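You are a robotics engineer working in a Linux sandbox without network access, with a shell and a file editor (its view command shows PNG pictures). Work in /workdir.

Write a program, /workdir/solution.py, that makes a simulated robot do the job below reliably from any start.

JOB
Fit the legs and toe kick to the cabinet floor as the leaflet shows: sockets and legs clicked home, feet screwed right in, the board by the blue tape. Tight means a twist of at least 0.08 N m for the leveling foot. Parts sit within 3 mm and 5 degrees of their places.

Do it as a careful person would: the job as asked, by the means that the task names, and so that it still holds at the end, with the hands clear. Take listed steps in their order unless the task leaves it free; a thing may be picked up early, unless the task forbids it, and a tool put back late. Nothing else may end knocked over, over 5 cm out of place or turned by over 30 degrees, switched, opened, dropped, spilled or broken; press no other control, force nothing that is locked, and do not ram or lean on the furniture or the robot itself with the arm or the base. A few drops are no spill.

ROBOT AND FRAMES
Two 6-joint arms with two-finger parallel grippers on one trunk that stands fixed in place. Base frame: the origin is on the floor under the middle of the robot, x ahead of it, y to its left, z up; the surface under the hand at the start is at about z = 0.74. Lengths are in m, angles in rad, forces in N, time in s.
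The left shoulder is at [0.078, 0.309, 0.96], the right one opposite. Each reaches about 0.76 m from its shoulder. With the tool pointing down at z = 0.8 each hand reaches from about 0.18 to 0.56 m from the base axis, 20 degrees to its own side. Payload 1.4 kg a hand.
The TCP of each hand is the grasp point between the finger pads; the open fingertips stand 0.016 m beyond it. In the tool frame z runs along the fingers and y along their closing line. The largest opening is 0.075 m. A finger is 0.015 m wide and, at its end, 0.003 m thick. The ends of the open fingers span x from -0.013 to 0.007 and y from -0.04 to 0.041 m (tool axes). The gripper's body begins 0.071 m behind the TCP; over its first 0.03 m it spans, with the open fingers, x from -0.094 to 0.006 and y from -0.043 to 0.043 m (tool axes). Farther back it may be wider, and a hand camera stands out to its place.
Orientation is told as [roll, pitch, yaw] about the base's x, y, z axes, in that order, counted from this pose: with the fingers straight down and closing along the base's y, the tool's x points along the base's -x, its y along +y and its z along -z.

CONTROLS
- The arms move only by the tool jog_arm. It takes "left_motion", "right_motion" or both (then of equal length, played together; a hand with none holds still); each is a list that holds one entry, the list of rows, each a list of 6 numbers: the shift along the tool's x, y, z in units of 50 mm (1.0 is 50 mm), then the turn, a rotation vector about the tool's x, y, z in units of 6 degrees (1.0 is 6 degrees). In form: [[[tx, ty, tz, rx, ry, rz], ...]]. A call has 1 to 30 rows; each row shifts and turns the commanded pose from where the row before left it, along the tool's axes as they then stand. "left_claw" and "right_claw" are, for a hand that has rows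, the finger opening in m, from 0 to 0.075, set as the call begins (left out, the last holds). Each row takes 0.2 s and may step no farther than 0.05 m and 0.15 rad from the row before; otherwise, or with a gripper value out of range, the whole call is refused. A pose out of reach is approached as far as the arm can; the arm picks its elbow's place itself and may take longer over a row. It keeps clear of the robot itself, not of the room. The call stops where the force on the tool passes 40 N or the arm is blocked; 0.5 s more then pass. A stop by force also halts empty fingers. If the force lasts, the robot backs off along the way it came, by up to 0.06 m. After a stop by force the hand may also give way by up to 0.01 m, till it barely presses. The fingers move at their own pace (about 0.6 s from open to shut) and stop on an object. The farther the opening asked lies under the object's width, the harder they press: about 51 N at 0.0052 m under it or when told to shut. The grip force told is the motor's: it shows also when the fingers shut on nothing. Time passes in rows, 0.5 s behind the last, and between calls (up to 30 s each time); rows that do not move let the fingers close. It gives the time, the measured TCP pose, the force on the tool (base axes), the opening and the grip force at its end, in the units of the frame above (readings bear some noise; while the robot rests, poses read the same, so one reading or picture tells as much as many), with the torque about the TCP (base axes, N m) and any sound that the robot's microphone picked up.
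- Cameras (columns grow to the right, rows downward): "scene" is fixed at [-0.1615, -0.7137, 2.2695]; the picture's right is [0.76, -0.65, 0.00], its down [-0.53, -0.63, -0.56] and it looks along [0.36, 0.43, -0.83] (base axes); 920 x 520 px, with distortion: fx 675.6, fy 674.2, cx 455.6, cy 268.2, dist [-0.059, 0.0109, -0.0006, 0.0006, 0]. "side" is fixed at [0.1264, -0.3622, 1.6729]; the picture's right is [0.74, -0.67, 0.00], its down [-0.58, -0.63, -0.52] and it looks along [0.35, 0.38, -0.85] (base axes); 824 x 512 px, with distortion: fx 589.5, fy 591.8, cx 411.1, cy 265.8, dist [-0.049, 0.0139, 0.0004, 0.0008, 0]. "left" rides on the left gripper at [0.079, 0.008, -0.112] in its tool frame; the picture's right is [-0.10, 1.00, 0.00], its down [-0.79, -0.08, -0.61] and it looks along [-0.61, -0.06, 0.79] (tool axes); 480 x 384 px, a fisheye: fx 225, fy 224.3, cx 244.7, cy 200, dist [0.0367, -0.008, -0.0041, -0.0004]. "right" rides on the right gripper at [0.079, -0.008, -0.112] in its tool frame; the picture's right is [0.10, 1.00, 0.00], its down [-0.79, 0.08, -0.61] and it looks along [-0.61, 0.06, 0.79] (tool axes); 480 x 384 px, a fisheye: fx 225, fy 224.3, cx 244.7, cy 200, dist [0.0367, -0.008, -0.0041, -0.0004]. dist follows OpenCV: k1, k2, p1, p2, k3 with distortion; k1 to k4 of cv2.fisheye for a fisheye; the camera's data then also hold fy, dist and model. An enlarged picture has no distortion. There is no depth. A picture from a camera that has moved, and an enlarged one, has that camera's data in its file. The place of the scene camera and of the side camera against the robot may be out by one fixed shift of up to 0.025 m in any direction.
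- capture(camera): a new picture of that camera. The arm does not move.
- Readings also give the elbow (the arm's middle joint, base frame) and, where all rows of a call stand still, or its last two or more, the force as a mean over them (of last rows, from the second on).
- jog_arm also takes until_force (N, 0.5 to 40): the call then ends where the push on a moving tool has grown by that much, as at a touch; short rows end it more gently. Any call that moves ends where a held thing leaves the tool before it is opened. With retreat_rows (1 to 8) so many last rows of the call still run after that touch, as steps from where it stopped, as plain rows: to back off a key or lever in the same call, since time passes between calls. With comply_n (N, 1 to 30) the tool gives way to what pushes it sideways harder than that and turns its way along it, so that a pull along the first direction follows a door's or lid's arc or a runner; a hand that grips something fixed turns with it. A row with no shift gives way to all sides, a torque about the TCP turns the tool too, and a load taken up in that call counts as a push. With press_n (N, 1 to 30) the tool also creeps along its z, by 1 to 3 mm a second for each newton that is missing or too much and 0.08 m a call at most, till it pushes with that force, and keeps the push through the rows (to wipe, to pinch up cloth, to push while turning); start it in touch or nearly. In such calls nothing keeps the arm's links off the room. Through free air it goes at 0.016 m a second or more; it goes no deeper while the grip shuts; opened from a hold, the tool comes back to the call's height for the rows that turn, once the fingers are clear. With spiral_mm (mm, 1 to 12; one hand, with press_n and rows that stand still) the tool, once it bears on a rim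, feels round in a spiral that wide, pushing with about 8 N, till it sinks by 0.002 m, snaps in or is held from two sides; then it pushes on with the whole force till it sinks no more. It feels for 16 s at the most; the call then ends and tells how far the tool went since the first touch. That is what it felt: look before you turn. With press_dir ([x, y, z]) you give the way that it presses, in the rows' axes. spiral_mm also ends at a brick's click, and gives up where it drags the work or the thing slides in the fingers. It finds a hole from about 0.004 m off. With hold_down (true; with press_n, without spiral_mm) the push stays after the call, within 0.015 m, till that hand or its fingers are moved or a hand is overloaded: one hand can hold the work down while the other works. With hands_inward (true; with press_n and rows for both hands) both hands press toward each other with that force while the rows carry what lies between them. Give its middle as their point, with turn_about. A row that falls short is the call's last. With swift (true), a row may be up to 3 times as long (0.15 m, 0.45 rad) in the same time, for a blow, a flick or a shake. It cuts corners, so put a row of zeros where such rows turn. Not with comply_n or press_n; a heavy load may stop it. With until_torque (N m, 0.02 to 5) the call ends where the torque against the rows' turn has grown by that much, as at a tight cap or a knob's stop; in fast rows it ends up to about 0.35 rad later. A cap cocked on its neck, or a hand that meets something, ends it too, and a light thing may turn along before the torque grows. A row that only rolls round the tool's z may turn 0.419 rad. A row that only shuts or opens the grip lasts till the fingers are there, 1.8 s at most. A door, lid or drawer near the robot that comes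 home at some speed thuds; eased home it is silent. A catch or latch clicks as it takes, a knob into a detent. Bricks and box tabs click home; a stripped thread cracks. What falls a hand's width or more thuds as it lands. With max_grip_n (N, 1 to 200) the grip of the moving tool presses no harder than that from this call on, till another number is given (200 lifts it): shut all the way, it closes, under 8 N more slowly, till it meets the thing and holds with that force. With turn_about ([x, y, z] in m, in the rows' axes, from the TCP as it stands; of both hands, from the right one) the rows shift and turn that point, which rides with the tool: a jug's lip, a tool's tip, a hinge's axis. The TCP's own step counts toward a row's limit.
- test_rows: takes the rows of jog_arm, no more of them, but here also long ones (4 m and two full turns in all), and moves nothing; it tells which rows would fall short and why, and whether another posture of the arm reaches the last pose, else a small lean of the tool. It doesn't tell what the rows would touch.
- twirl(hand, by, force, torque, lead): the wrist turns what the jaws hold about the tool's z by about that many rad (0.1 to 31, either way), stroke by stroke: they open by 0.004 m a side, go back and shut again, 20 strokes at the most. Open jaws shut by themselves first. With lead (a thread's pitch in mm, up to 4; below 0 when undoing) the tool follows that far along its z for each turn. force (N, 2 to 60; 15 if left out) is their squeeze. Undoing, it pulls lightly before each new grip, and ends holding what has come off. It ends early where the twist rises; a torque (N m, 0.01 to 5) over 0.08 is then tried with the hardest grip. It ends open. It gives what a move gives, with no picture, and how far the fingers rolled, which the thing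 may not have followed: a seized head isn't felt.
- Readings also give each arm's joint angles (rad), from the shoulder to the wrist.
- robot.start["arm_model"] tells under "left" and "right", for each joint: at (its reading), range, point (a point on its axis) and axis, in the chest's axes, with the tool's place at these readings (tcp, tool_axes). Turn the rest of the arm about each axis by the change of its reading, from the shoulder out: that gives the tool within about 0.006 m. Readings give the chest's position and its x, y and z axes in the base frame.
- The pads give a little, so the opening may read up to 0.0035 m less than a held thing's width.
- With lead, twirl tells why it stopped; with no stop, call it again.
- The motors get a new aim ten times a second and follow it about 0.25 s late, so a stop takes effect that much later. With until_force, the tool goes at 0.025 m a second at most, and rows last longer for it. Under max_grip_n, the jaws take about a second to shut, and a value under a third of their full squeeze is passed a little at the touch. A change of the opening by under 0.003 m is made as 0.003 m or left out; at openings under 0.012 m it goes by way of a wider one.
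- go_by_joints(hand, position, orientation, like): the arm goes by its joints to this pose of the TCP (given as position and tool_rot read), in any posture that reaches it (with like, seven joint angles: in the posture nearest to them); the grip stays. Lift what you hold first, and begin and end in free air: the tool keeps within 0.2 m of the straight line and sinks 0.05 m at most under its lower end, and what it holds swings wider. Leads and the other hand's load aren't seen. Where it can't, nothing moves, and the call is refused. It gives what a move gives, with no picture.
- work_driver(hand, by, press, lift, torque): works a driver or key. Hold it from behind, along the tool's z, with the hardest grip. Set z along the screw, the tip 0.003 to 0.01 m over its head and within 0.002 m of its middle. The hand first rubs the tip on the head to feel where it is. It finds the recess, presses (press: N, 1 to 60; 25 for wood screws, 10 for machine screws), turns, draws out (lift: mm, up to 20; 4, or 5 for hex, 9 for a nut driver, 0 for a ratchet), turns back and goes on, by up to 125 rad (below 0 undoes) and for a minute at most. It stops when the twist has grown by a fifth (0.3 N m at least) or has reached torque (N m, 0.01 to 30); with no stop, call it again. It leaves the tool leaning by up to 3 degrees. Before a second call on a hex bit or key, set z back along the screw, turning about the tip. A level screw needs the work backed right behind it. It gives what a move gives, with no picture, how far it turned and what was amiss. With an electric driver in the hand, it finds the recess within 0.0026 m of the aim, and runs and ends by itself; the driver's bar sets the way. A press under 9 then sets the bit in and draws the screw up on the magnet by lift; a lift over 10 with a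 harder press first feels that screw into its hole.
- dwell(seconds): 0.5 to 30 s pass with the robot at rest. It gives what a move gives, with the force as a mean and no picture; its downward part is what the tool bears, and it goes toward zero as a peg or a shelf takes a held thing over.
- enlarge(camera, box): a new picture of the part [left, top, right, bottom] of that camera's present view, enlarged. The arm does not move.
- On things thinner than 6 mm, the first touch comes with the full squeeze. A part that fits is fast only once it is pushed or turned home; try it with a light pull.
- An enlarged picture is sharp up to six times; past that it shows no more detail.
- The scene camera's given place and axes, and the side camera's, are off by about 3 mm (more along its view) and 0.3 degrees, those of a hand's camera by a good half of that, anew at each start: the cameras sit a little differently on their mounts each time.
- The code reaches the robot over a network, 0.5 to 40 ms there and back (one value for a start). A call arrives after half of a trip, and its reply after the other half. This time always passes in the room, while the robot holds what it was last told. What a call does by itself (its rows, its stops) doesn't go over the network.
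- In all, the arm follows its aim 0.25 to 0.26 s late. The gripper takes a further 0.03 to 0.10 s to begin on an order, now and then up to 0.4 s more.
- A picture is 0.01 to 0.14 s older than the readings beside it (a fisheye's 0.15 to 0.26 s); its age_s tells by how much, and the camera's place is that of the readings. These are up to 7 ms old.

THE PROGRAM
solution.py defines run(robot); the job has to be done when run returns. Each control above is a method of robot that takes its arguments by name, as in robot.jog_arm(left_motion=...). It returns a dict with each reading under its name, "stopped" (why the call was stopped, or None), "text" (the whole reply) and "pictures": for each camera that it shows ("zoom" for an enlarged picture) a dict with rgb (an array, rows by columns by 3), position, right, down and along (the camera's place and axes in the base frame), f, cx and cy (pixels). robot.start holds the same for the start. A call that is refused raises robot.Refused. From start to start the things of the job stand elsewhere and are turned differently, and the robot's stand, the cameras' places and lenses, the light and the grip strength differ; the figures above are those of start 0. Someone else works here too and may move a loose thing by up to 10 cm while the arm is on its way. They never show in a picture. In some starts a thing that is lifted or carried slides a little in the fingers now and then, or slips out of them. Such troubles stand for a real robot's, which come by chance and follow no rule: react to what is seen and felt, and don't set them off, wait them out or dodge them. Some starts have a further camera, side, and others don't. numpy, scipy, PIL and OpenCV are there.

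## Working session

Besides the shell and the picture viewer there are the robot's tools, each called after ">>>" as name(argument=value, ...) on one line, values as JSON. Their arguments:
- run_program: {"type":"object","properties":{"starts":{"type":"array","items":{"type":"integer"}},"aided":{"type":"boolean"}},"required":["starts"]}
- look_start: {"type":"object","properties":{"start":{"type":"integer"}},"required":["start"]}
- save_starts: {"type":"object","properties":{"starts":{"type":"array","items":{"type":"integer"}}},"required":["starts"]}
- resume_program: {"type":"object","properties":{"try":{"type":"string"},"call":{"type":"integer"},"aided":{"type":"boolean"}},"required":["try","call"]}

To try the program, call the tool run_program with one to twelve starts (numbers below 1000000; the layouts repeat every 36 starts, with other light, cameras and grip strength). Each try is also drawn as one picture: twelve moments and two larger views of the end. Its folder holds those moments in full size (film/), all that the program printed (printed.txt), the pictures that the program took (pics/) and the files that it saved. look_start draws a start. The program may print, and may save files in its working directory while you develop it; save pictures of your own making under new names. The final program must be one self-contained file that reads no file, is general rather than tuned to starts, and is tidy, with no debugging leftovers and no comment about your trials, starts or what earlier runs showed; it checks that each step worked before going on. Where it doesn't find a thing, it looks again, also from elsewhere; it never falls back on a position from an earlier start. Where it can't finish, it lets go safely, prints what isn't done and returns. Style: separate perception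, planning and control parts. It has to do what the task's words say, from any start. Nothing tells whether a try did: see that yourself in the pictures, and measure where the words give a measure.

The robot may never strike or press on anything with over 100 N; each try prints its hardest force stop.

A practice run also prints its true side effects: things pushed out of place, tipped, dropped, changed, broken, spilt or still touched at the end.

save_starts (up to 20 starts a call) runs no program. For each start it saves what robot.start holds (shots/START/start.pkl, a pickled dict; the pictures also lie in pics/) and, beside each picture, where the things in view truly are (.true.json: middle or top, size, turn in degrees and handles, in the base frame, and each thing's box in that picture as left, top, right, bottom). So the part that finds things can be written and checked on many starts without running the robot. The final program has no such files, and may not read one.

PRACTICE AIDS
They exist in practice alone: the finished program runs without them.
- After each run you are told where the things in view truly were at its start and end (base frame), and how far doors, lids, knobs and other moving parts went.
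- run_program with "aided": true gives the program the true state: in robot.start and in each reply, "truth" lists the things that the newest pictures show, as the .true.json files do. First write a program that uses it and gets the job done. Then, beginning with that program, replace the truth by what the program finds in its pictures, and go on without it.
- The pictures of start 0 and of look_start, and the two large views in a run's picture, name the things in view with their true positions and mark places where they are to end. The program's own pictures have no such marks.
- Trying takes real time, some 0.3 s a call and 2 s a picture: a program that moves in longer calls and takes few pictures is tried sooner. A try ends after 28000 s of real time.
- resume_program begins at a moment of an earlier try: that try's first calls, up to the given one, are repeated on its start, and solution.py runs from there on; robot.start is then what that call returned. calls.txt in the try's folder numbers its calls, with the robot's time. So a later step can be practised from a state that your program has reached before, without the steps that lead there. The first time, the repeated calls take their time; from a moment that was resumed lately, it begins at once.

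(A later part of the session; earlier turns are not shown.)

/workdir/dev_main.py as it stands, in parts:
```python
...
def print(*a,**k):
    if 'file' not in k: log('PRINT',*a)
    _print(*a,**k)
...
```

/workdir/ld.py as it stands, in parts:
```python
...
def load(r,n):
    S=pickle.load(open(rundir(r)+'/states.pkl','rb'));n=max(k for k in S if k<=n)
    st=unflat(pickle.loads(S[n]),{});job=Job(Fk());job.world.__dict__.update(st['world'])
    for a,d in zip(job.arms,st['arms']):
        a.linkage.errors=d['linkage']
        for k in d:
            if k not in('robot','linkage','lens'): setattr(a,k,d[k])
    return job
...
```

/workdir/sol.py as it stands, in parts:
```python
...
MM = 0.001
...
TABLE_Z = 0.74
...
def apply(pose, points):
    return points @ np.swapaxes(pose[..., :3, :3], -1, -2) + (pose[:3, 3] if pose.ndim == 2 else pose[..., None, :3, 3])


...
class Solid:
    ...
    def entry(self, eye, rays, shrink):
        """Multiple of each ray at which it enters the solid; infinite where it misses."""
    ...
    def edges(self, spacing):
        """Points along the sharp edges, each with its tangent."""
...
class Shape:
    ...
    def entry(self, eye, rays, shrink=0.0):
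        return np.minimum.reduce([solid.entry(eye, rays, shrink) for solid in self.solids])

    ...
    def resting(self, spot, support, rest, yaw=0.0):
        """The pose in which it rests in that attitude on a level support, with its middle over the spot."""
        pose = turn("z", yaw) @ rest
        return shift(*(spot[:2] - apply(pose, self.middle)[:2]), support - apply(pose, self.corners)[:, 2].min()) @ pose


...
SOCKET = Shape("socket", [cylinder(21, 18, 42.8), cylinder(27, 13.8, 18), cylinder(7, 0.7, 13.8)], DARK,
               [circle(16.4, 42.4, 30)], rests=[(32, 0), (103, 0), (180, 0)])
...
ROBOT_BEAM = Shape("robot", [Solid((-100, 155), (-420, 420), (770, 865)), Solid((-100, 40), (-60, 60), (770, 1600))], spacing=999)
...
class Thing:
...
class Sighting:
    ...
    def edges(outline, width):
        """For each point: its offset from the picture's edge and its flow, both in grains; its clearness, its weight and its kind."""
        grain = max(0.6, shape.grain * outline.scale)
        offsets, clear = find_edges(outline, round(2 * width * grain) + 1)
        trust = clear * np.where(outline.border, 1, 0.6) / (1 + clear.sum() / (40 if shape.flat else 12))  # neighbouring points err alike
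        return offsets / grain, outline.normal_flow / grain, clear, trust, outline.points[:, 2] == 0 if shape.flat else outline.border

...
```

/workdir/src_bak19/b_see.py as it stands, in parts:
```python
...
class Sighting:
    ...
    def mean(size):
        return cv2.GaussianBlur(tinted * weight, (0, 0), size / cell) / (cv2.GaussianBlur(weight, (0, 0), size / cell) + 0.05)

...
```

View /workdir/v/a.png

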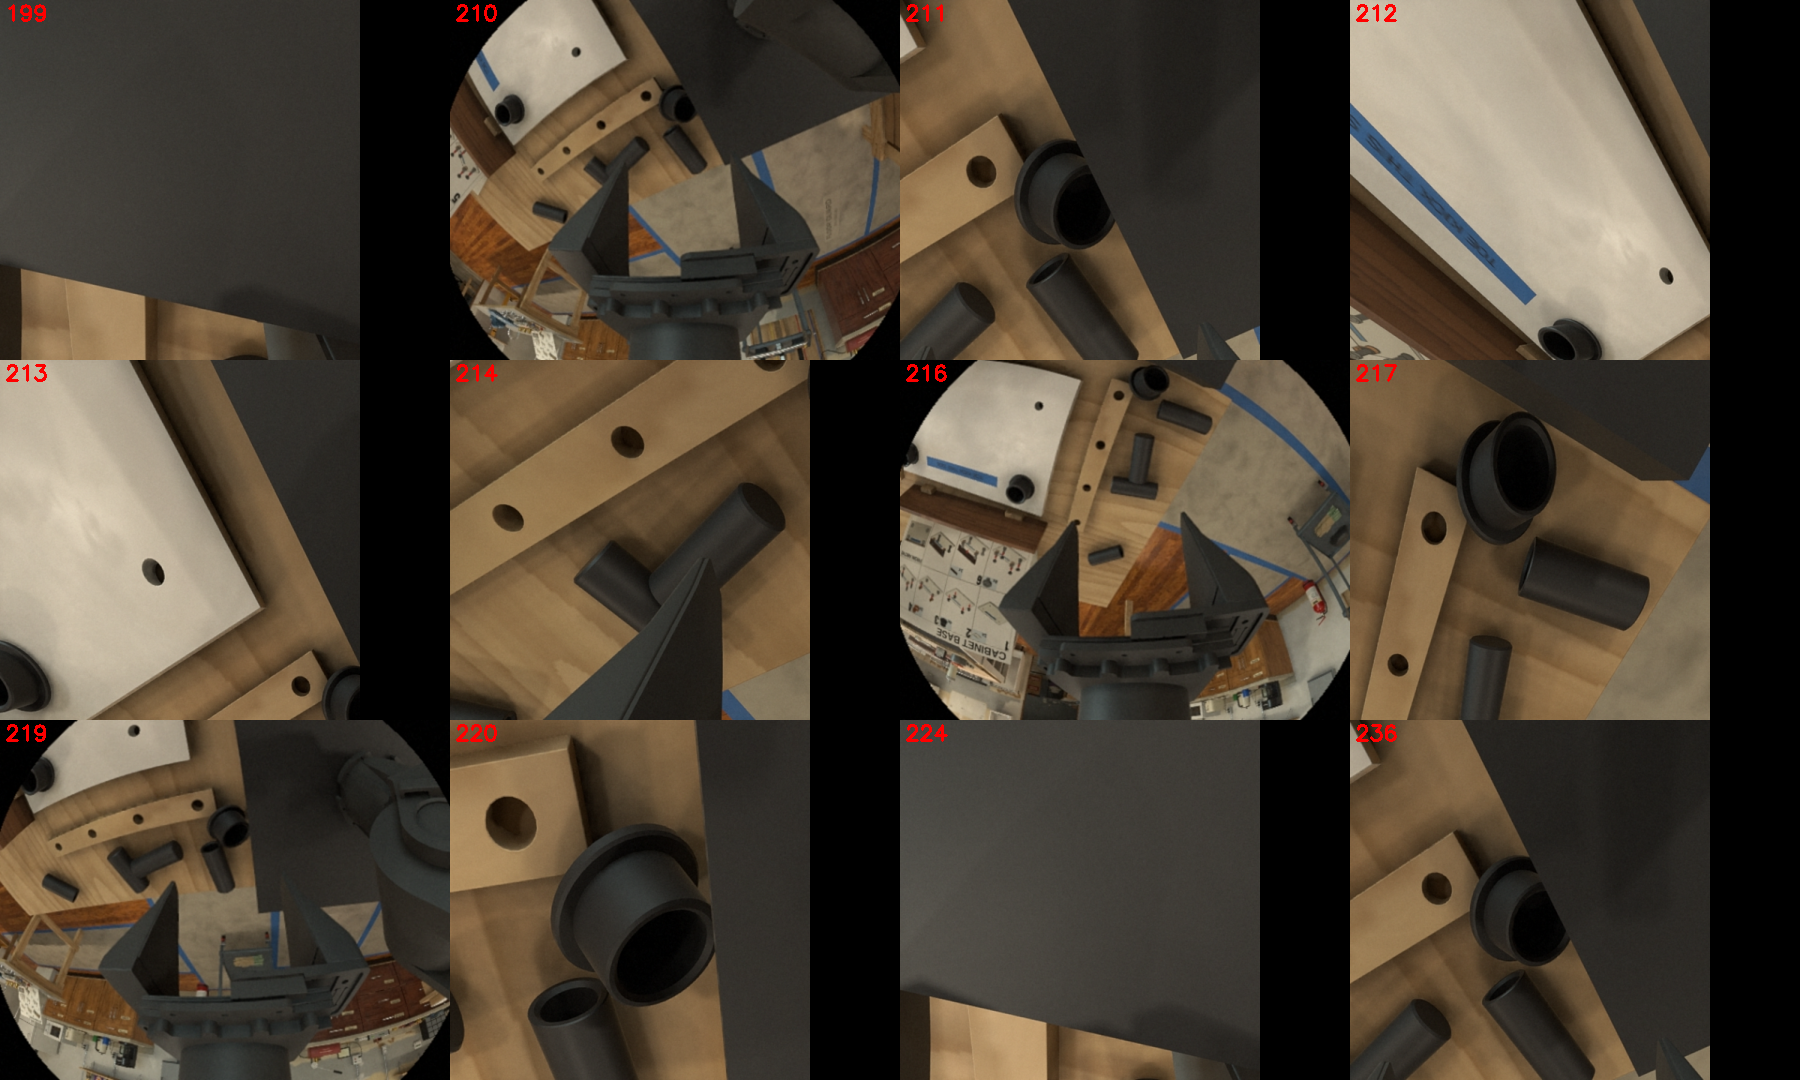

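```bash
cd /workdir; awk '/^class Planner/{exit} {print}' src/c_plan.py | sed -n 1,135p; for f in roomy_costs next_move grasp_costs viewpoint; do awk -v f="    def $f(" 'index($0,f)==1{p=1;print;next} p&&/^    (def|@)/{exit} p' src/c_plan.py; done; grep -n "    def " src/c_plan.py | tr -s ' ' | cut -d'(' -f1 | tr '\n' ' '
```

```text
# ======================================================================================
# Planning
# ======================================================================================

SLACK = 0.08  # joint travel kept in reserve
ROUTE_GAP = 23 * MM  # room that a travelling arm wants, for it sags and cuts corners
HOVER = 30 * MM  # height from which a part is approached
CAMERA = np.array([79, 0, -112]) * MM  # about where the hand's camera sits in the tool frame
WRISTS_APART = 146 * MM  # the robot lets the axes of its forearms and wrists come no nearer to each other


def grasp_pose(height, pitch, depth, spin=0.0):
    """The tool's pose in a part's frame when the pads touch it at that height, depth past the TCP."""
    return turn("z", spin) @ shift(0, 0, height) @ turn("y", -pitch) @ FINGERS_DOWN @ shift(1 * MM, 0, -depth)


class Grasps:
    """The ways to hold a shape. poses[hold, spin] is the tool's pose in the shape's frame.

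    A hold fixes the band that is gripped and the pitch of the fingers against the shape's axis. A band is given by
    its height, its width, the depth of the pads' touch (all in millimetres) and an extra cost. A round shape may be
    taken and set down at any spin about its axis; for another, the spin is part of the hold.
    """

    def __init__(self, shape, bands, pitches):
        holds = list(itertools.product(bands, pitches))
        poses = np.array([grasp_pose(height * MM, pitch * DEG, depth * MM, SPINS) for (height, _, depth, _), pitch in holds])
        widths, costs = np.array([(width * MM, extra) for (_, width, _, extra), _ in holds]).T
        if not shape.round:
            poses, costs, widths = poses.reshape(-1, 1, 4, 4), costs.repeat(len(SPINS)), widths.repeat(len(SPINS))
        free = []
        for pose, width in zip(poses[:, 0], widths):
            balls = hand_balls(width + 6 * MM)
            free.append((shape.distance(apply(pose, balls[:, :3])) - balls[:, 3]).min() > 1.5 * MM)
        self.poses, self.costs, self.widths = poses[free], costs[free], widths[free]
        self.blind = unit(place_of(self.poses[:, 0] @ shift(*CAMERA)) - shape.middle)[:, 2] > np.cos(15 * DEG)  # it hides its own place


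SPINS = np.arange(0, 360, 15) * DEG
PITCHES = [-50, -40, -30, -20, -10, 0, 10, 20, 28, 36, 44, 50, 55, 59, 64]
SIDEWAYS = [-135, -120, -105, -90, -75, -60, 70, 80, 90, 105, 120, 130, 140, 150]
GRASPS = {
    SOCKET: Grasps(SOCKET, [(33, 42, 6, 0), (36, 42, 9, 0.3), (16, 54, 10, 5)], PITCHES + SIDEWAYS + [180]),
    FOOT: Grasps(FOOT, [(31.5, 50.5, 5, 0), (33, 50.5, 11, 1.5), (12, 22, 10, 5)], PITCHES + SIDEWAYS + [180]),
    LEG: Grasps(LEG, [(64, 32, 4, -0.6), (52, 32, 4, -0.8), (66, 32, 7, 0.2), (54, 32, 7, 0.1), (36, 32, 7, 0.3), (15, 32, 7, 0.6),
                      (60, 32, 12, 3), (28, 32, 12, 3)], PITCHES + SIDEWAYS),
    CLIP: Grasps(CLIP, [(11.5, 51, 7, -1.2), (14, 51, 7, 0), (9, 51, 7, 1), (15, 51, 11, 2.5)], PITCHES + SIDEWAYS + [-145, 160]),
}
STAGES = [(x, y) for x in (-100, -50, 0, 50, 100) for y in (-85, -20, 45)] + [(-165, 0), (165, 0)]
WIDE_STAGES = [(-60, -45), (60, -45), (-60, 35), (60, 35)]
BORES = {CLIP: (21.5 * MM, 18 * MM), SOCKET: (16.4 * MM, 43 * MM), FOOT: (15.7 * MM, 38 * MM), LEG: (11.5 * MM, 80 * MM)}
BOARD_OPENING, LEAVING_OPENING = 60 * MM, 38 * MM
HANDLING = 4.0  # cost of setting a part down and taking it again


def squared(thing):
    """The pose of a thing; a round one that is not upright is spun so that its y axis is level."""
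    axis = thing.pose[:3, 2]
    if not thing.shape.round or abs(axis[2]) > 0.97:
        return thing.pose
    return shift(*place_of(thing.pose)) @ turn("z", np.arctan2(axis[1], axis[0])) @ turn("y", np.arccos(axis[2]))


def spun_like(pose, model):
    """The pose, spun about its z axis to come as near as it can to the model's orientation."""
    result = moved(model, np.r_[0, 0, 0, turn_between(model[:3, 2], pose[:3, 2])])
    result[:3, 3] = place_of(pose)
    return result


@dataclass
class Load:
    """A thing in the hand, with its pose in the tool frame."""
    thing: Thing
    seat: np.ndarray
    width: float


@dataclass
class Move:
    """One hand takes a thing by a grasp and brings it to the goal: its home, or else a stage on the way."""
    cost: float
    arm: object
    thing: Thing
    grasp: np.ndarray
    width: float
    goal: np.ndarray
    final: bool


def opening_for(width, tight=False):
    return min(WIDEST, width + (10 if tight else 20) * MM)


PARKED = np.array([-1.0, -0.15, 1.8, 1.25, np.pi / 2, 0.0])


def link_balls(linkage, joints):
    """Centres and radii of balls along the forearm and the wrist."""
    places = linkage.joint_places(joints)
    shares = np.array([(1, 0, 0), (0.75, 0.25, 0), (0.5, 0.5, 0), (0.25, 0.75, 0), (0, 1, 0), (0, 0, 1)])
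    return shares @ places, np.full(len(shares), 42 * MM)


def upper_arm_gaps(linkage, joints, points, radii):
    """For each row of joints, the least gap between an upper arm and that row of balls."""
    shoulder = linkage.base - 50 * MM * UP
    centres = shoulder + np.linspace(0, 1, 5)[:, None] * (linkage.joint_places(joints)[..., :1, :] - shoulder)
    distances = np.linalg.norm(points[..., None, :] - centres[..., None, :, :], axis=-1) - np.array([72, 72, 50, 50, 50]) * MM
    return (distances.min(-1) - radii).min(-1)


def own_gaps(linkage, joints, opening):
    """How far the hand is from where the robot holds it back from its trunk or its upper arm; for that it goes by its readings."""
    balls, body = hand_balls(opening), slice(2 * len(FINGER_BALLS) - 1, None)
    points = apply(linkage.forward(joints), balls[:, :3])
    return np.minimum((ROBOT_BEAM.distance(points) - balls[:, 3]).min(-1) - 9 * MM,
                      upper_arm_gaps(linkage, joints, points[..., body, :], balls[body, 3]) - 2 * MM)


    def roomy_costs(self, arm, tools, width, rise, without=(), reserve=1.0):
        """Costs of tool poses round a thing of that width, and the opening that goes with each."""
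        openings = np.array([opening_for(width), opening_for(width, tight=True)])
        costs = np.array([self.pose_costs(arm, tools, opening, rise, without, reserve) for opening in openings])
        costs[1] += 1.5
        return costs.min(0), openings[costs.argmin(0)]

    def next_move(self, things, home, shuffle=0.0):
        """The first move on the cheapest way of one of the things to the home pose, by up to three stages; None if there is none.

        Costs are shaken by the shuffle, so that another way is tried after a setback.
        """
        sample_part, shape = things[0], things[0].shape
        grasps = GRASPS[shape]

        def table(thing, pose, rise, tight=False):
            costs = np.array([self.grasp_costs(arm, thing, pose, rise, tight) for arm in self.arms])
            return costs + shuffle * (self.random.random(costs.shape) + self.random.random(costs.shape[:2] + (1,)))

        takes = np.array([table(thing, squared(thing), HOVER, True) for thing in things]) + grasps.costs[:, None]
        goals = [home]
        fits = table(sample_part, home, DEPTH[shape] + 20 * MM, True)
        if shape in CLICKING:
            fits += [self.press_costs(arm, home @ grasps.poses, home) for arm in self.arms]
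        puts = [fits.min(-1) + grasps.blind * DEPTH[shape] / (15 * MM)]
        ahead = [1.5 * puts[0]]
        for lying in (False, True):
            if (takes.min(-1)[:, None] + ahead).min() < HANDLING * (1.5 + lying):
                break
            stages = self.stages(sample_part, lying)
            goals += stages
            puts += [table(sample_part, pose, HOVER).min(-1) + lying for pose in stages]
            ahead = np.array([1.5 * puts[0]] + [np.inf + put for put in puts[1:]])
            for _ in range(3):
                onward = (np.array(puts) + grasps.costs + ahead.min(0)).min((1, 2))
                ahead[1:] = (np.array(puts) + HANDLING + onward[:, None, None])[1:]
        totals = takes + np.min(ahead, 0)[..., None]
        if np.isinf(totals.min()):
            return None
        which, side, hold, spin = np.unravel_index(totals.argmin(), totals.shape)
        goal = np.array(ahead)[:, side, hold].argmin()
        things[which].pose = squared(things[which])
        return Move(totals.min(), self.arms[side], things[which], grasps.poses[hold, spin], grasps.widths[hold], goals[goal], goal == 0)

    def grasp_costs(self, arm, thing, pose, rise, tight=False):
        """Cost of each hold and spin on the thing, were it at the pose."""
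        grasps = GRASPS[thing.shape]
        costs = np.full(grasps.poses.shape[:2], np.inf)
        for width in np.unique(grasps.widths):
            rows = grasps.widths == width
            tools = pose @ grasps.poses[rows]
            costs[rows] = (self.roomy_costs(arm, tools, width, rise, [thing])[0] if tight else
                           self.pose_costs(arm, tools, opening_for(width), rise, [thing]))
        middle = apply(pose, thing.shape.middle)
        sights = place_of(pose @ grasps.poses @ shift(*CAMERA)).reshape(-1, 3) - middle
        return costs + 15 * (ROBOT_BEAM.entry(middle, sights, -15 * MM) < 1).reshape(costs.shape)

    def viewpoint(self, arm, point, distance, bearing=0.0, slant=25 * DEG, roll=0.0, hiders=(), alone=True):
        """Joint angles from which the hand's camera shows the point clear of the fingers and of the hiders.

        The sight should run outward from the shoulder, turned by the bearing and slanted from the vertical.
        """
        outward = np.arctan2(*(point - arm.linkage.base)[1::-1])
        wishes = np.array([bearing, slant, roll, distance])
        offsets = np.array(list(itertools.product(np.arange(-60, 61, 15) * DEG, np.arange(-24, 49, 8) * DEG,
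                                                  np.arange(-40, 41, 20) * DEG, distance * np.array([-0.3, -0.15, 0, 0.15, 0.3, 0.5]))))
        bearings, slants, rolls, distances = (wishes + offsets).T
        cameras = (shift(*point) @ turn("z", outward + bearings) @ turn("y", -slants) @ FINGERS_DOWN @ turn("z", np.pi / 2 + rolls)
                   @ shift(0, 0, -distances) @ turn("x", -22 * DEG))
        joints = arm.linkage.read_joints(cameras @ inverse(arm.mount))
        costs = ((offsets / [45 * DEG, 20 * DEG, 40 * DEG, 0.25 * distance]) ** 2).sum(1)
        costs += 25 * np.maximum(Linkage.BEND + 0.75 - joints[:, 2], 0) ** 2
        for thing in [*hiders, self.world.fixtures[0]]:
            local = inverse(thing.pose)
            costs += 10 * (thing.shape.entry(apply(local, point), (place_of(cameras) - point) @ thing.pose[:3, :3], -10 * MM) < 1)
        able = np.flatnonzero(arm.linkage.slack(joints) > 1.5 * SLACK)
        able = able[np.argsort(costs[able])[:150]]
        if len(able):
            gaps = self.clearance(arm, joints[able], WIDEST, load=arm.load, alone=alone)
            if gaps.max() > 25 * MM:
                best = able[np.argmax(gaps > 25 * MM)]
                return costs[best], joints[best]
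        return np.inf, None
27: def __init__ 124: def __init__ 128: def clearance 162: def pose_costs 180: def roomy_costs 188: def press_costs 195: def grasp_costs 208: def stages 223: def next_move 231: def table 260: def spin_for 271: def resting_place 282: def stroke 298: def hooks 310: def rake 328: def panel_pull 355: def board_move 380: def board_lean 389: def board_gap 392: def board_shift 397: def end_holds 408: def cheapest 425: def ring_touch 446: def ring_touches 464: def above 470: def way_up 478: def route 482: def lifted 491: def stretch 495: def weigh 524: def viewpoint 
```

View /workdir/runs/066_start246/film.png

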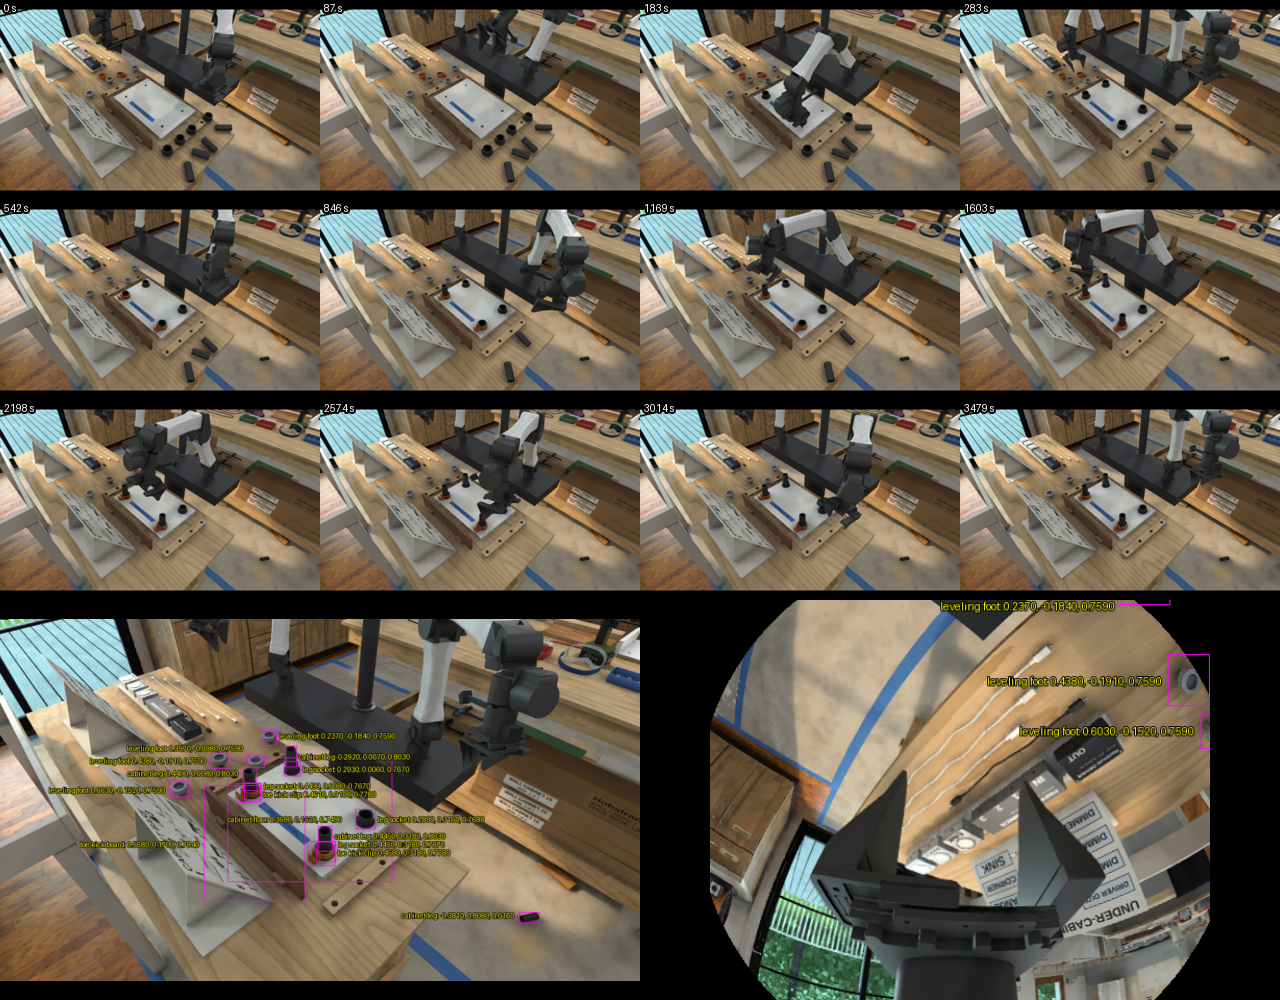

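```bash
cd /workdir; cat > q19.py <<'E'
from ld import *
import json
np.set_printoptions(precision=3,suppress=True,linewidth=200)
t=Thing(SOCKET,SOCKET.resting(np.array([.188,.37,0]),TABLE_Z,SOCKET.rests[1],1.5));pts=apply(t.pose,SOCKET.edges[:,:3])
for n in (199,211,217,220,224):
    e=np.array(json.load(open('runs/066_start242/pics/%d_zoom.json'%n))['position'])
    print(n,e,[(ROBOT_BEAM.entry(e,pts-e,m*MM)<1).mean().round(2) for m in (0,-5)])
E
OMP_NUM_THREADS=1 python q19.py; awk '$2>440 && $2<545' runs/066_start246/calls.txt | awk '{printf "%s %s %s | ", $1,$2,substr($4,1,3)}'; echo; for f in $(ls runs/066_start246/pics | grep json | sort -n | awk -F_ '$1>=330 && $1<=400'); do python - <<E
import json;d=json.load(open('runs/066_start246/pics/$f'));print('$f'[:-5],[round(x,2) for x in d['position']],end='; ')
E
done; awk '/    def route/{p=1} /    def viewpoint/{exit} p' src/c_plan.py
```

```text
199 [0.105 0.433 0.92 ] [np.float64(1.0), np.float64(1.0)]
211 [0.138 0.315 1.052] [np.float64(0.08), np.float64(0.22)]
217 [0.189 0.355 1.087] [np.float64(0.0), np.float64(0.0)]
220 [0.156 0.252 1.011] [np.float64(0.0), np.float64(0.07)]
224 [0.104 0.435 0.921] [np.float64(1.0), np.float64(1.0)]
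307 442.8 jog | 308 442.9 cap | 309 442.9 enl | 310 444.3 enl | 311 445.8 enl | 312 446.9 enl | 313 448.0 enl | 314 448.9 enl | 315 452.1 jog | 316 452.1 cap | 317 452.2 enl | 318 453.1 enl | 319 454.1 enl | 320 455.1 enl | 321 456.1 enl | 322 459.9 jog | 323 459.9 cap | 324 460.0 enl | 325 460.7 enl | 326 463.8 jog | 327 463.9 cap | 328 463.9 enl | 329 464.8 enl | 330 468.9 jog | 331 468.9 cap | 332 469.0 enl | 333 469.9 enl | 334 470.8 enl | 335 471.8 enl | 336 475.0 jog | 337 475.0 cap | 338 475.1 enl | 339 476.3 enl | 340 477.4 enl | 341 478.5 enl | 342 484.3 jog | 343 487.7 jog | 344 487.7 cap | 345 487.8 enl | 346 489.2 enl | 347 490.3 enl | 348 493.8 jog | 349 493.8 cap | 350 493.9 enl | 351 499.3 jog | 352 501.8 jog | 353 501.9 cap | 354 501.9 enl | 355 505.6 enl | 356 509.8 enl | 357 513.8 enl | 358 517.9 enl | 359 524.2 jog | 360 524.2 cap | 361 524.3 enl | 362 528.0 enl | 363 531.9 enl | 364 536.9 enl | 365 541.7 enl | 
331_zoom [0.19, 0.54, 0.93]; 339_left [0.16, 0.26, 1.11]; 342_left [0.11, 0.39, 1.1]; 343_zoom [0.11, 0.39, 1.1]; 344_zoom [0.11, 0.39, 1.1]; 345_zoom [0.11, 0.39, 1.1]; 346_zoom [0.11, 0.39, 1.1]; 348_left [0.21, 0.41, 1.09]; 349_zoom [0.21, 0.41, 1.09]; 350_zoom [0.21, 0.41, 1.09]; 351_zoom [0.21, 0.41, 1.09]; 352_zoom [0.21, 0.41, 1.09]; 353_zoom [0.21, 0.41, 1.09]; 354_zoom [0.21, 0.41, 1.09]; 356_left [0.19, 0.29, 1.1]; 357_zoom [0.19, 0.29, 1.1]; 358_zoom [0.19, 0.29, 1.1]; 359_zoom [0.19, 0.29, 1.1]; 360_zoom [0.19, 0.29, 1.1]; 361_zoom [0.19, 0.29, 1.1]; 364_left [0.38, 0.43, 1.07]; 365_zoom [0.38, 0.43, 1.07]; 366_zoom [0.38, 0.43, 1.07]; 368_left [0.37, 0.29, 1.07]; 369_zoom [0.37, 0.29, 1.07]; 370_zoom [0.37, 0.29, 1.07]; 372_left [0.24, 0.13, 1.1]; 373_zoom [0.24, 0.13, 1.1]; 374_zoom [0.24, 0.13, 1.1]; 375_zoom [0.24, 0.13, 1.1]; 376_zoom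 [0.24, 0.13, 1.1]; 378_left [0.36, 0.15, 1.05]; 379_zoom [0.36, 0.15, 1.05]; 380_zoom [0.36, 0.15, 1.05]; 381_zoom [0.36, 0.15, 1.05]; 382_zoom [0.36, 0.15, 1.05]; 386_right [0.21, -0.23, 1.09]; 387_zoom [0.21, -0.23, 1.09]; 388_zoom [0.21, -0.23, 1.09]; 389_zoom [0.21, -0.23, 1.09]; 391_right [0.38, -0.22, 1.07]; 392_zoom [0.38, -0.22, 1.07]; 395_left [0.17, 0.5, 1.07]; 396_zoom [0.17, 0.5, 1.07]; 397_zoom [0.17, 0.5, 1.07]; 398_zoom [0.17, 0.5, 1.07]; 399_zoom [0.17, 0.5, 1.07];     def route(self, arm, goal, opening):
        """Joint angles along a free way from where the arm is to the goal's joint angles, with the gaps on it."""
        linkage, start = arm.linkage, arm.joints

        def lifted(joints, rise, pull):
            pose = linkage.forward(joints)
            inward = unit((linkage.base - place_of(pose)) * [1, 1, 0])
            for extra in np.arange(0, 0.13, 0.02):
                result = linkage.backward(shift(*(rise * UP + (pull + extra) * inward)) @ pose)
                if linkage.slack(result) > min(SLACK, linkage.slack(joints)):
                    return result
            return joints

        def stretch(first, last):
            length = np.linalg.norm(place_of(linkage.forward(first)) - place_of(linkage.forward(last)))
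            return np.linspace(first, last, 2 + int(np.abs(last - first).max() / 0.06 + 60 * length), endpoint=False)

        def weigh(vias):
            """By how much a way is too tight, its cost, its joint angles and its gaps. A load is carried low, in case it falls."""
            way = np.vstack([*map(stretch, [start, *vias], [*vias, goal]), goal])
            tools, gaps = linkage.forward(way), self.clearance(arm, way, opening, load=arm.load)
            steps = np.linalg.norm(twist_between(tools[:-1], tools[1:]) * [1, 1, 1, 0.12, 0.12, 0.12], axis=1)
            drops = np.maximum(place_of(tools[1:] @ arm.load.seat)[:, 2] - TABLE_Z - 50 * MM, 0) if arm.load else 0.0
            from_ends, end_gaps = np.abs(np.cumsum(steps) - [[0], [steps.sum()]]), gaps[[0, -1], None]
            wanted = np.minimum((end_gaps + from_ends / 3).min(0), ROUTE_GAP)
            needed = np.minimum((end_gaps + np.maximum(from_ends - 40 * MM, 0) / 3).min(0) - 1.5 * MM, 5 * MM)
            nearness = ((40 * MM - gaps[1:]) / (9 * MM)) ** 2 + (np.maximum(wanted - gaps[1:], 0) / MM) ** 2
            tight = (needed - gaps[1:]).max()
            return max(tight, 0), steps @ (1 + nearness + drops / (12 * MM)), way, gaps

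        ways = [weigh([])]
        if ways[0][3].min() < 35 * MM:
            lifts = [(0.02, 0), (0.045, 0), (0.08, 0), (0.13, 0), (0.08, 0.06), (0.16, 0.1)]
            ends = [[lifted(joints, *lift) for lift in lifts] for joints in (start, goal)]
            ways += [weigh([a, b]) for a, b in zip(*ends)] + [weigh([a]) for a in ends[0][:4] + ends[1][:4]]
            for _ in range(60):
                if min(way[0] for way in ways) == 0:
                    break
                a, b = (end[self.random.integers(len(lifts))] for end in ends)
                middle = np.clip((a + b) / 2 + self.random.normal(0, 0.35, 6), linkage.low(a) + SLACK, Linkage.HIGH - SLACK)
                ways.append(weigh([a, middle, b]))
        tight, _, way, gaps = min(ways, key=lambda way: way[:2])
        if tight > 8 * MM:
            raise Setback(f"the {arm.side} arm has no free way")
        return way, gaps
```

```bash
cd /workdir; ls; grep -n "def sight" -A60 src/e_job.py; grep -n "ROBOT_BEAM" src/*.py
```

```text
__pycache__
b1.py
b2.py
b3.py
b3_0.pkl
b3_1.pkl
b4.py
b5.py
bev.pkl
c1.py
c2.py
c3.py
c4.py
c5.py
c6.py
cal.pkl
cal2.pkl
dev_1.py
dev_2.py
dev_b.py
dev_c.py
dev_f.py
dev_head.py
dev_k.py
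dev_lean.py
dev_main.py
dev_r.py
dev_s.py
dev_survey.py
dev_t.py
dev_x.py
dev_y.py
devcam.py
devexp.py
devkin.py
devlib.py
dv.sh
e1.py
e2.py
ed.py
go.sh
h1.py
h10.py
h2.py
h3.py
h4.py
h5.py
h6.py
h7.py
h8.py
h9.py
i1.py
i2.py
j1.py
j2.py
j3.py
j4.py
j5.py
j6.pkl
j6.py
j7.py
j8.py
j9.py
k1.py
k2.py
k3.py
k4.py
k5.py
k6.py
ld.py
lg.sh
lib_truth.py
log.txt
m0.txt
m1.txt
m18.py
m2.txt
mk.sh
mock.py
mont.py
p1.py
p2.py
p3.py
pics
q1.py
q10.py
q11.py
q12.py
q13.py
q14.py
q15.py
q16.py
q17.py
q18.py
q19.py
q2.py
q3.py
q4.py
q5.py
q6.py
q7.py
q8.py
q9.py
runs
shots
show_truth.py
sol.py
sol_old.py
solution.py
src
src_bak1
src_bak10
src_bak11
src_bak12
src_bak13
src_bak14
src_bak15
src_bak16
src_bak17
src_bak18
src_bak19
src_bak2
src_bak20
src_bak3
src_bak4
src_bak5
src_bak6
src_bak7
src_bak8
src_bak9
start0
t1.py
t2.py
t3.py
t4.py
t5.py
t6.py
t7.py
t8.py
t9.py
u1.py
u2.py
u3.py
u4.py
u5.py
u6.py
u7.py
u8.py
u9.py
v
w0.py
w1.py
w2.py
w3.py
w4.py
w5.py
w6.py
w7.py
w8.py
x1.py
x10.py
x11.py
x12.py
x13.py
x14.py
x15.py
x16.py
x17.py
x18.py
x19.py
x2.py
x20.py
x21.py
x22.py
x23.py
x24.py
x25.py
x26.py
x27.py
x28.py
x29.py
x3.py
x30.py
x31.py
x32.py
x33.py
x34.py
x35.py
x4.py
x40.py
x41.py
x42.py
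x43.py
x44.py
x45.py
x46.py
x47.py
x5.py
x6.py
x7.py
x8.py
x9.py
y1.py
y2.py
z1.py
z2.py
z3.py
z4.py
z5.py
120:    def sight_panel(self, arm, view):
121-        sighting = self.match_panel(arm, view)
122-        if not sighting:
123-            raise Setback("the cabinet floor is not where it was")
124-        return sighting
125-
126-    # ---------------------------------------------------------------- the board and the leaflet
127-
128-    def guard_leaflet(self, board_pose):
129-        """Keep the hands out of all the room behind the board in which the leaflet may stand."""
130-        self.world.fixtures = [thing for thing in self.world.fixtures if thing.shape is not LEAFLET] + [
131-            Thing(LEAFLET, level(board_pose, TABLE_Z) @ shift(x, 0.045, 0) @ LEAFLET_LEAN) for x in (-0.1, 0.1)]
132-
133-    def find_board(self, touched=False):
134-        """Look for the board behind the panel. One that has been touched may be in its clips or on the panel too, or stand askew."""
135-        known = [(inverse(self.world.panel.pose) @ thing.pose)[:2, 3] for thing in self.world.at_hand(BOARD)]
136-        self.world.loose = [thing for thing in self.world.loose if thing.shape is not BOARD]
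137-        free, spots = doubt((25, 18, 1), (0.7, 0.3, 5)), [*known, *itertools.product((0, -0.08, 0.08), (0.2, 0.16, 0.25, 0.3))]
138-        guesses = [(shift(x, y, TABLE_Z - PANEL_Z), free) for x, y in spots if y > 0.135]
139-        if touched:
140-            in_clips = inverse(self.world.panel.pose) @ self.world.home(BOARD, None) @ turn("x", -5 * DEG)
141-            guesses[1:1] = [(in_clips, pivot_doubt(BOARD.middle, (12, 1, 1), (4, 0.3, 0.3))), (np.eye(4), free)]
142-            guesses += [(shift(0, y, -10 * MM), doubt((25, 18, 6), (8, 2, 5))) for y in (0.15, 0.19)]
143-        for distance, slant in ((0.42, 35), (0.5, 50), (0.35, 20)):
144-            arm, view = self.look_at(self.on_panel(0, 0.17), distance, slant=slant * DEG)
145-            if view and self.match_panel(arm, view):
146-                look, best = self.panel_look(arm, view), None
147-                for guess, unsure in guesses:
148-                    sighting = locate_board(look, guess, unsure)
149-                    best = sighting if sighting.good(best.match + 0.02 if best else 0.62, 0.25) else best
150-                    if best and best.match > 0.85:
151-                        break
152-                if best:
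153-                    board = Thing(BOARD, self.world.panel.pose @ best.pose)
154-                    self.world.loose.append(board)
155-                    if touched:
156-                        self.watch_board(arm)
157-                        closer = locate_board(self.board_looks(arm), best.pose, best.covariance + doubt((3, 4, 1), (3, 0.3, 1)))
158-                        best = closer if closer.good(0.6, 0.05) else best
159-                    self.world.move_panel(level(self.world.panel.pose, PANEL_Z))
160-                    board.pose = self.world.panel.pose @ best.pose
161-                    return board
162-        raise Setback("the board is not to be seen")
163-
164-    def find_leaflet(self, board):
165-        frame = level(board.pose, TABLE_Z)
166-        self.guard_leaflet(frame)
167-        view = self.look_at(apply(frame, np.array([0, 0.14, 0.15])), 0.55, slant=65 * DEG)[1]
168-        if view:
169-            unsure = doubt((18, 15, 2), (1.5, 0.4, 4), frame)
170-            guesses = frame @ shift(np.arange(-0.16, 0.17, 0.04), 0.06, 0) @ LEAFLET_LEAN
171-            best = max((locate({view: [board]}, LEAFLET, guess, unsure) for guess in guesses),
172-                       key=lambda sighting: sighting.match * sighting.in_view ** 0.3)
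173-            if best.good(0.55, 0.25):
174-                self.world.fixtures = [thing for thing in self.world.fixtures if thing.shape is not LEAFLET] + [Thing(LEAFLET, best.pose)]
175-
176-    # ---------------------------------------------------------------- the small parts
177-
178-    def survey(self):
179-        """Find everything that is laid out on the table."""
180-        self.world.loose, self.world.panel_origin = [], place_of(self.world.panel.pose)
--
262:    def sight(self, arm, thing, again=False):
263-        """Measure a loose thing anew, with less doubt if that is done again. If it is gone, strike it off."""
264-        shape, others, millimetres = thing.shape, self.in_the_way(arm, [thing]), 2.0 if again else 4.0
265-        view = arm.view(thing.middle, shape.radius + 25 * MM).suited_to(shape)
266-        unsure = camera_doubt(view, thing.middle, millimetres, 0.6) + doubt((millimetres, millimetres, 0.5), (0.6, 0.6, millimetres))
267-        sighting = locate({view: others}, shape, thing.pose, unsure)
268-        if sighting.match < 0.7 and (not again or sighting.match < 0.5):
269-            clues, least = (view, [shape], thing.middle, self.world.support(thing.middle), others), sighting.match + 0.15
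270-            if other := identify(*clues, least) or identify_askew(*clues, max(least, 0.7)):
271-                self.world.let_downs.append(thing.middle)
272-                thing.pose, thing.ends_known = other.pose, other.ends_known
273-                if self.world.misleading(thing.middle):
274-                    self.world.lose(thing)
275-                raise Setback(f"a {shape.name} lies otherwise than it seemed")
276-        strayed = np.linalg.norm(apply(sighting.pose, shape.middle) - thing.middle) > 12 * MM
277-        if not sighting.good(0.65 if strayed else 0.5, 0.1) or strayed and not has_colour(view, shape, sighting.pose, others):
278-            self.world.lose(thing)
279-            self.world.let_downs.append(thing.middle)
280-            raise Setback(f"a {shape.name} is not where it was")
281-        thing.pose = sighting.pose
282-        if not thing.ends_known:
283-            tell_ends(view, thing, others)
284-
285-    def learn_ends(self, leg):
286-        """Look along a leg until it shows which of its ends is open."""
287-        axis = leg.pose[:3, 2]
288-        for aside, slant in itertools.product((0, 25, -25), (50, 35, 65)):
289-            if not leg.ends_known:
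290-                arm = min(self.arms, key=lambda arm: np.linalg.norm(leg.middle - arm.linkage.base))
291-                bearing = wrap(2 * (np.arctan2(axis[1], axis[0]) - np.arctan2(*(leg.middle - arm.linkage.base)[1::-1]))) / 2
292-                if self.look_at(leg.middle, 0.26, [arm], bearing=bearing + aside * DEG, slant=slant * DEG)[1]:
293-                    self.sight(arm, leg)
294-
295-    # ---------------------------------------------------------------- the work in hand
296-
297:    def sight_load(self, arm, margin, view=None):
298-        """Measure how the held part sits between the fingers; returns whether the view shows it.
299-
300-        It keeps its seat unless another one fits the picture better by the margin.
301-        """
302-        load, shape = arm.load, arm.load.thing.shape
303-        others, guess = self.in_the_way(arm, [load.thing]), arm.pose @ load.seat
304-        view = view or arm.view(load.thing.middle, shape.radius + 15 * MM)
305-
306-        def unsure(slide):
307-            spin = doubt(0.1, (0.1, 0.1, 4 * slide), guess)
308-            return doubt((2.5 * slide, min(1.5, 3 * slide), 2.5 * slide), (slide, 4 * slide, slide), arm.pose) + spin
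309-
310-        best = refine({view: others}, shape, guess, guess, unsure(0.12 if margin else 0.6))
311-        if margin:
312-            best.pose = guess
313-        for slide, lead in ((1, margin + 0.04), (3.5, max(margin, 0.25))):
314-            if best.match + best.detail + lead < 1.95:
315-                other = locate({view: others}, shape, guess, unsure(slide))
316-                leap = np.linalg.norm(apply(other.pose, shape.middle) - apply(guess, shape.middle))
317-                if other.match + other.detail > max(best.match + best.detail + lead, 1.25) and (leap < 13 * MM or not margin):
318-                    best = other
319-        if best.good(0.55, 0.08):
320-            load.seat, load.thing.pose = inverse(arm.pose) @ best.pose, best.pose
321-        return best.good(0.55, 0.08)
322-
323:    def sight_fitted(self, arm, view, thing, lean=1.0, rise=0.3, spin=0.1):
324-        """Measure a fitted part, which may lean about its hole, stand high or be turned by so many degrees and millimetres."""
325-        unsure = pivot_doubt((thing.middle - place_of(self.world.panel.pose)) * UP, (1, 1, rise), (lean, lean, spin)) + doubt(0.5, 0.05)
326-        sighting = locate({view: self.in_the_way(arm, [thing])}, thing.shape, thing.pose, unsure)
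327-        if sighting.good(0.5, 0.05):
328-            thing.pose = sighting.pose
329-        return sighting
330-
331-    def gauge(self, arm, hole, lean):
332-        """Measure the held part and what is to take it, which may lean by so many degrees; returns the part's home."""
333-        shape = arm.load.thing.shape
334-        panel = self.sight_panel(arm, arm.view())
335-        home = self.world.home(shape, hole)
336-        top, bottom = apply(arm.load.thing.pose, 2 * shape.middle[2] * UP), apply(home, (DEPTH[shape] - 20 * MM) * UP)
337-        zoom = arm.view((top + bottom) / 2, np.linalg.norm(top - bottom) / 2 + 35 * MM)
338-        self.sight_load(arm, 0.4, zoom)
339-        if shape is SOCKET:
340-            closer = refine({zoom: self.in_the_way(arm)}, PANEL, panel.pose, panel.pose, panel.covariance)
341-            if closer.good(0.6, 0):
342-                self.world.move_panel(closer.pose)
343-            return self.world.home(shape, hole)
344-        receiver = self.world.fitted[RECEIVER[shape], hole]
345-        receiver.pose = self.world.home(receiver.shape, hole)
346-        sighting = self.sight_fitted(arm, zoom, receiver, lean)
347-        if sighting.in_view > 0.35 and sighting.match < 0.35:
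348-            raise Setback(f"the {receiver.shape.name} that is to take the {shape.name} is not where it should be")
349-        home = home @ turn("z", CLIP_LEAD)
350-        return spun_like(receiver.pose @ shift(0, 0, HOME_HEIGHT[shape] - HOME_HEIGHT[receiver.shape]), home)
351-
352-    def height_of_fitted(self, arm, shape, hole, rise=3.0):
353-        """Measure a part in its place; returns how far it stands over its home, or None if it is not seen there."""
354-        thing = self.world.fitted[shape, hole]
355-        self.sight_panel(arm, arm.view())
356-        before = thing.pose
357-        if not self.sight_fitted(arm, arm.view(thing.middle, shape.radius + 25 * MM), thing, 1.2, rise, 3.0).good(0.5, 0.05):
358-            return None
359-        if shape.round:
360-            thing.pose = spun_like(thing.pose, before)
361-        return apply(inverse(self.world.home(shape, hole)), thing.middle)[2] - shape.middle[2]
362-
363-    def check_clicked(self):
364-        """After a pop, look which of the parts that were clicked in has come out."""
365-        for arm in self.arms:
366-            arm.pops = 0
367-        for hole in HOLES:
368-            shape = next((shape for shape in (LEG, SOCKET) if (shape, hole) in self.world.fitted), None)
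369-            if shape is None or (FOOT, hole) in self.world.fitted:
370-                continue
371-            if arm := self.look_at(self.world.fitted[shape, hole].middle, 0.3, slant=45 * DEG)[0]:
372-                height = self.height_of_fitted(arm, shape, hole)
373-                if height is None or height > 2.5 * MM:
374-                    self.world.unfit(shape, hole)
375-
376-    def clip_turn(self, watcher, hole):
377-        """The clockwise angle that takes a fitted clip to its home; None if its channel is hidden."""
378-        self.sight_panel(watcher, watcher.view())
379-        clip, home = self.world.fitted[CLIP, hole], self.world.home(CLIP, hole)
380-        zoom = watcher.view(apply(home, CLIP.middle), 75 * MM)
381-        pose = find_channel(zoom, home, self.in_the_way(watcher, [clip]))
382-        if pose is None:
383-            return None
src/a_base.py:256:ROBOT_BEAM = Shape("robot", [Solid((-100, 155), (-420, 420), (770, 865)), Solid((-100, 40), (-60, 60), (770, 1600))], spacing=999)
src/a_base.py:301:        self.fixtures = [Thing(ROBOT_BEAM, np.eye(4))]
src/c_plan.py:119:    return np.minimum((ROBOT_BEAM.distance(points) - balls[:, 3]).min(-1) - 9 * MM,
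src/c_plan.py:206:        return costs + 15 * (ROBOT_BEAM.entry(middle, sights, -15 * MM) < 1).reshape(costs.shape)
```

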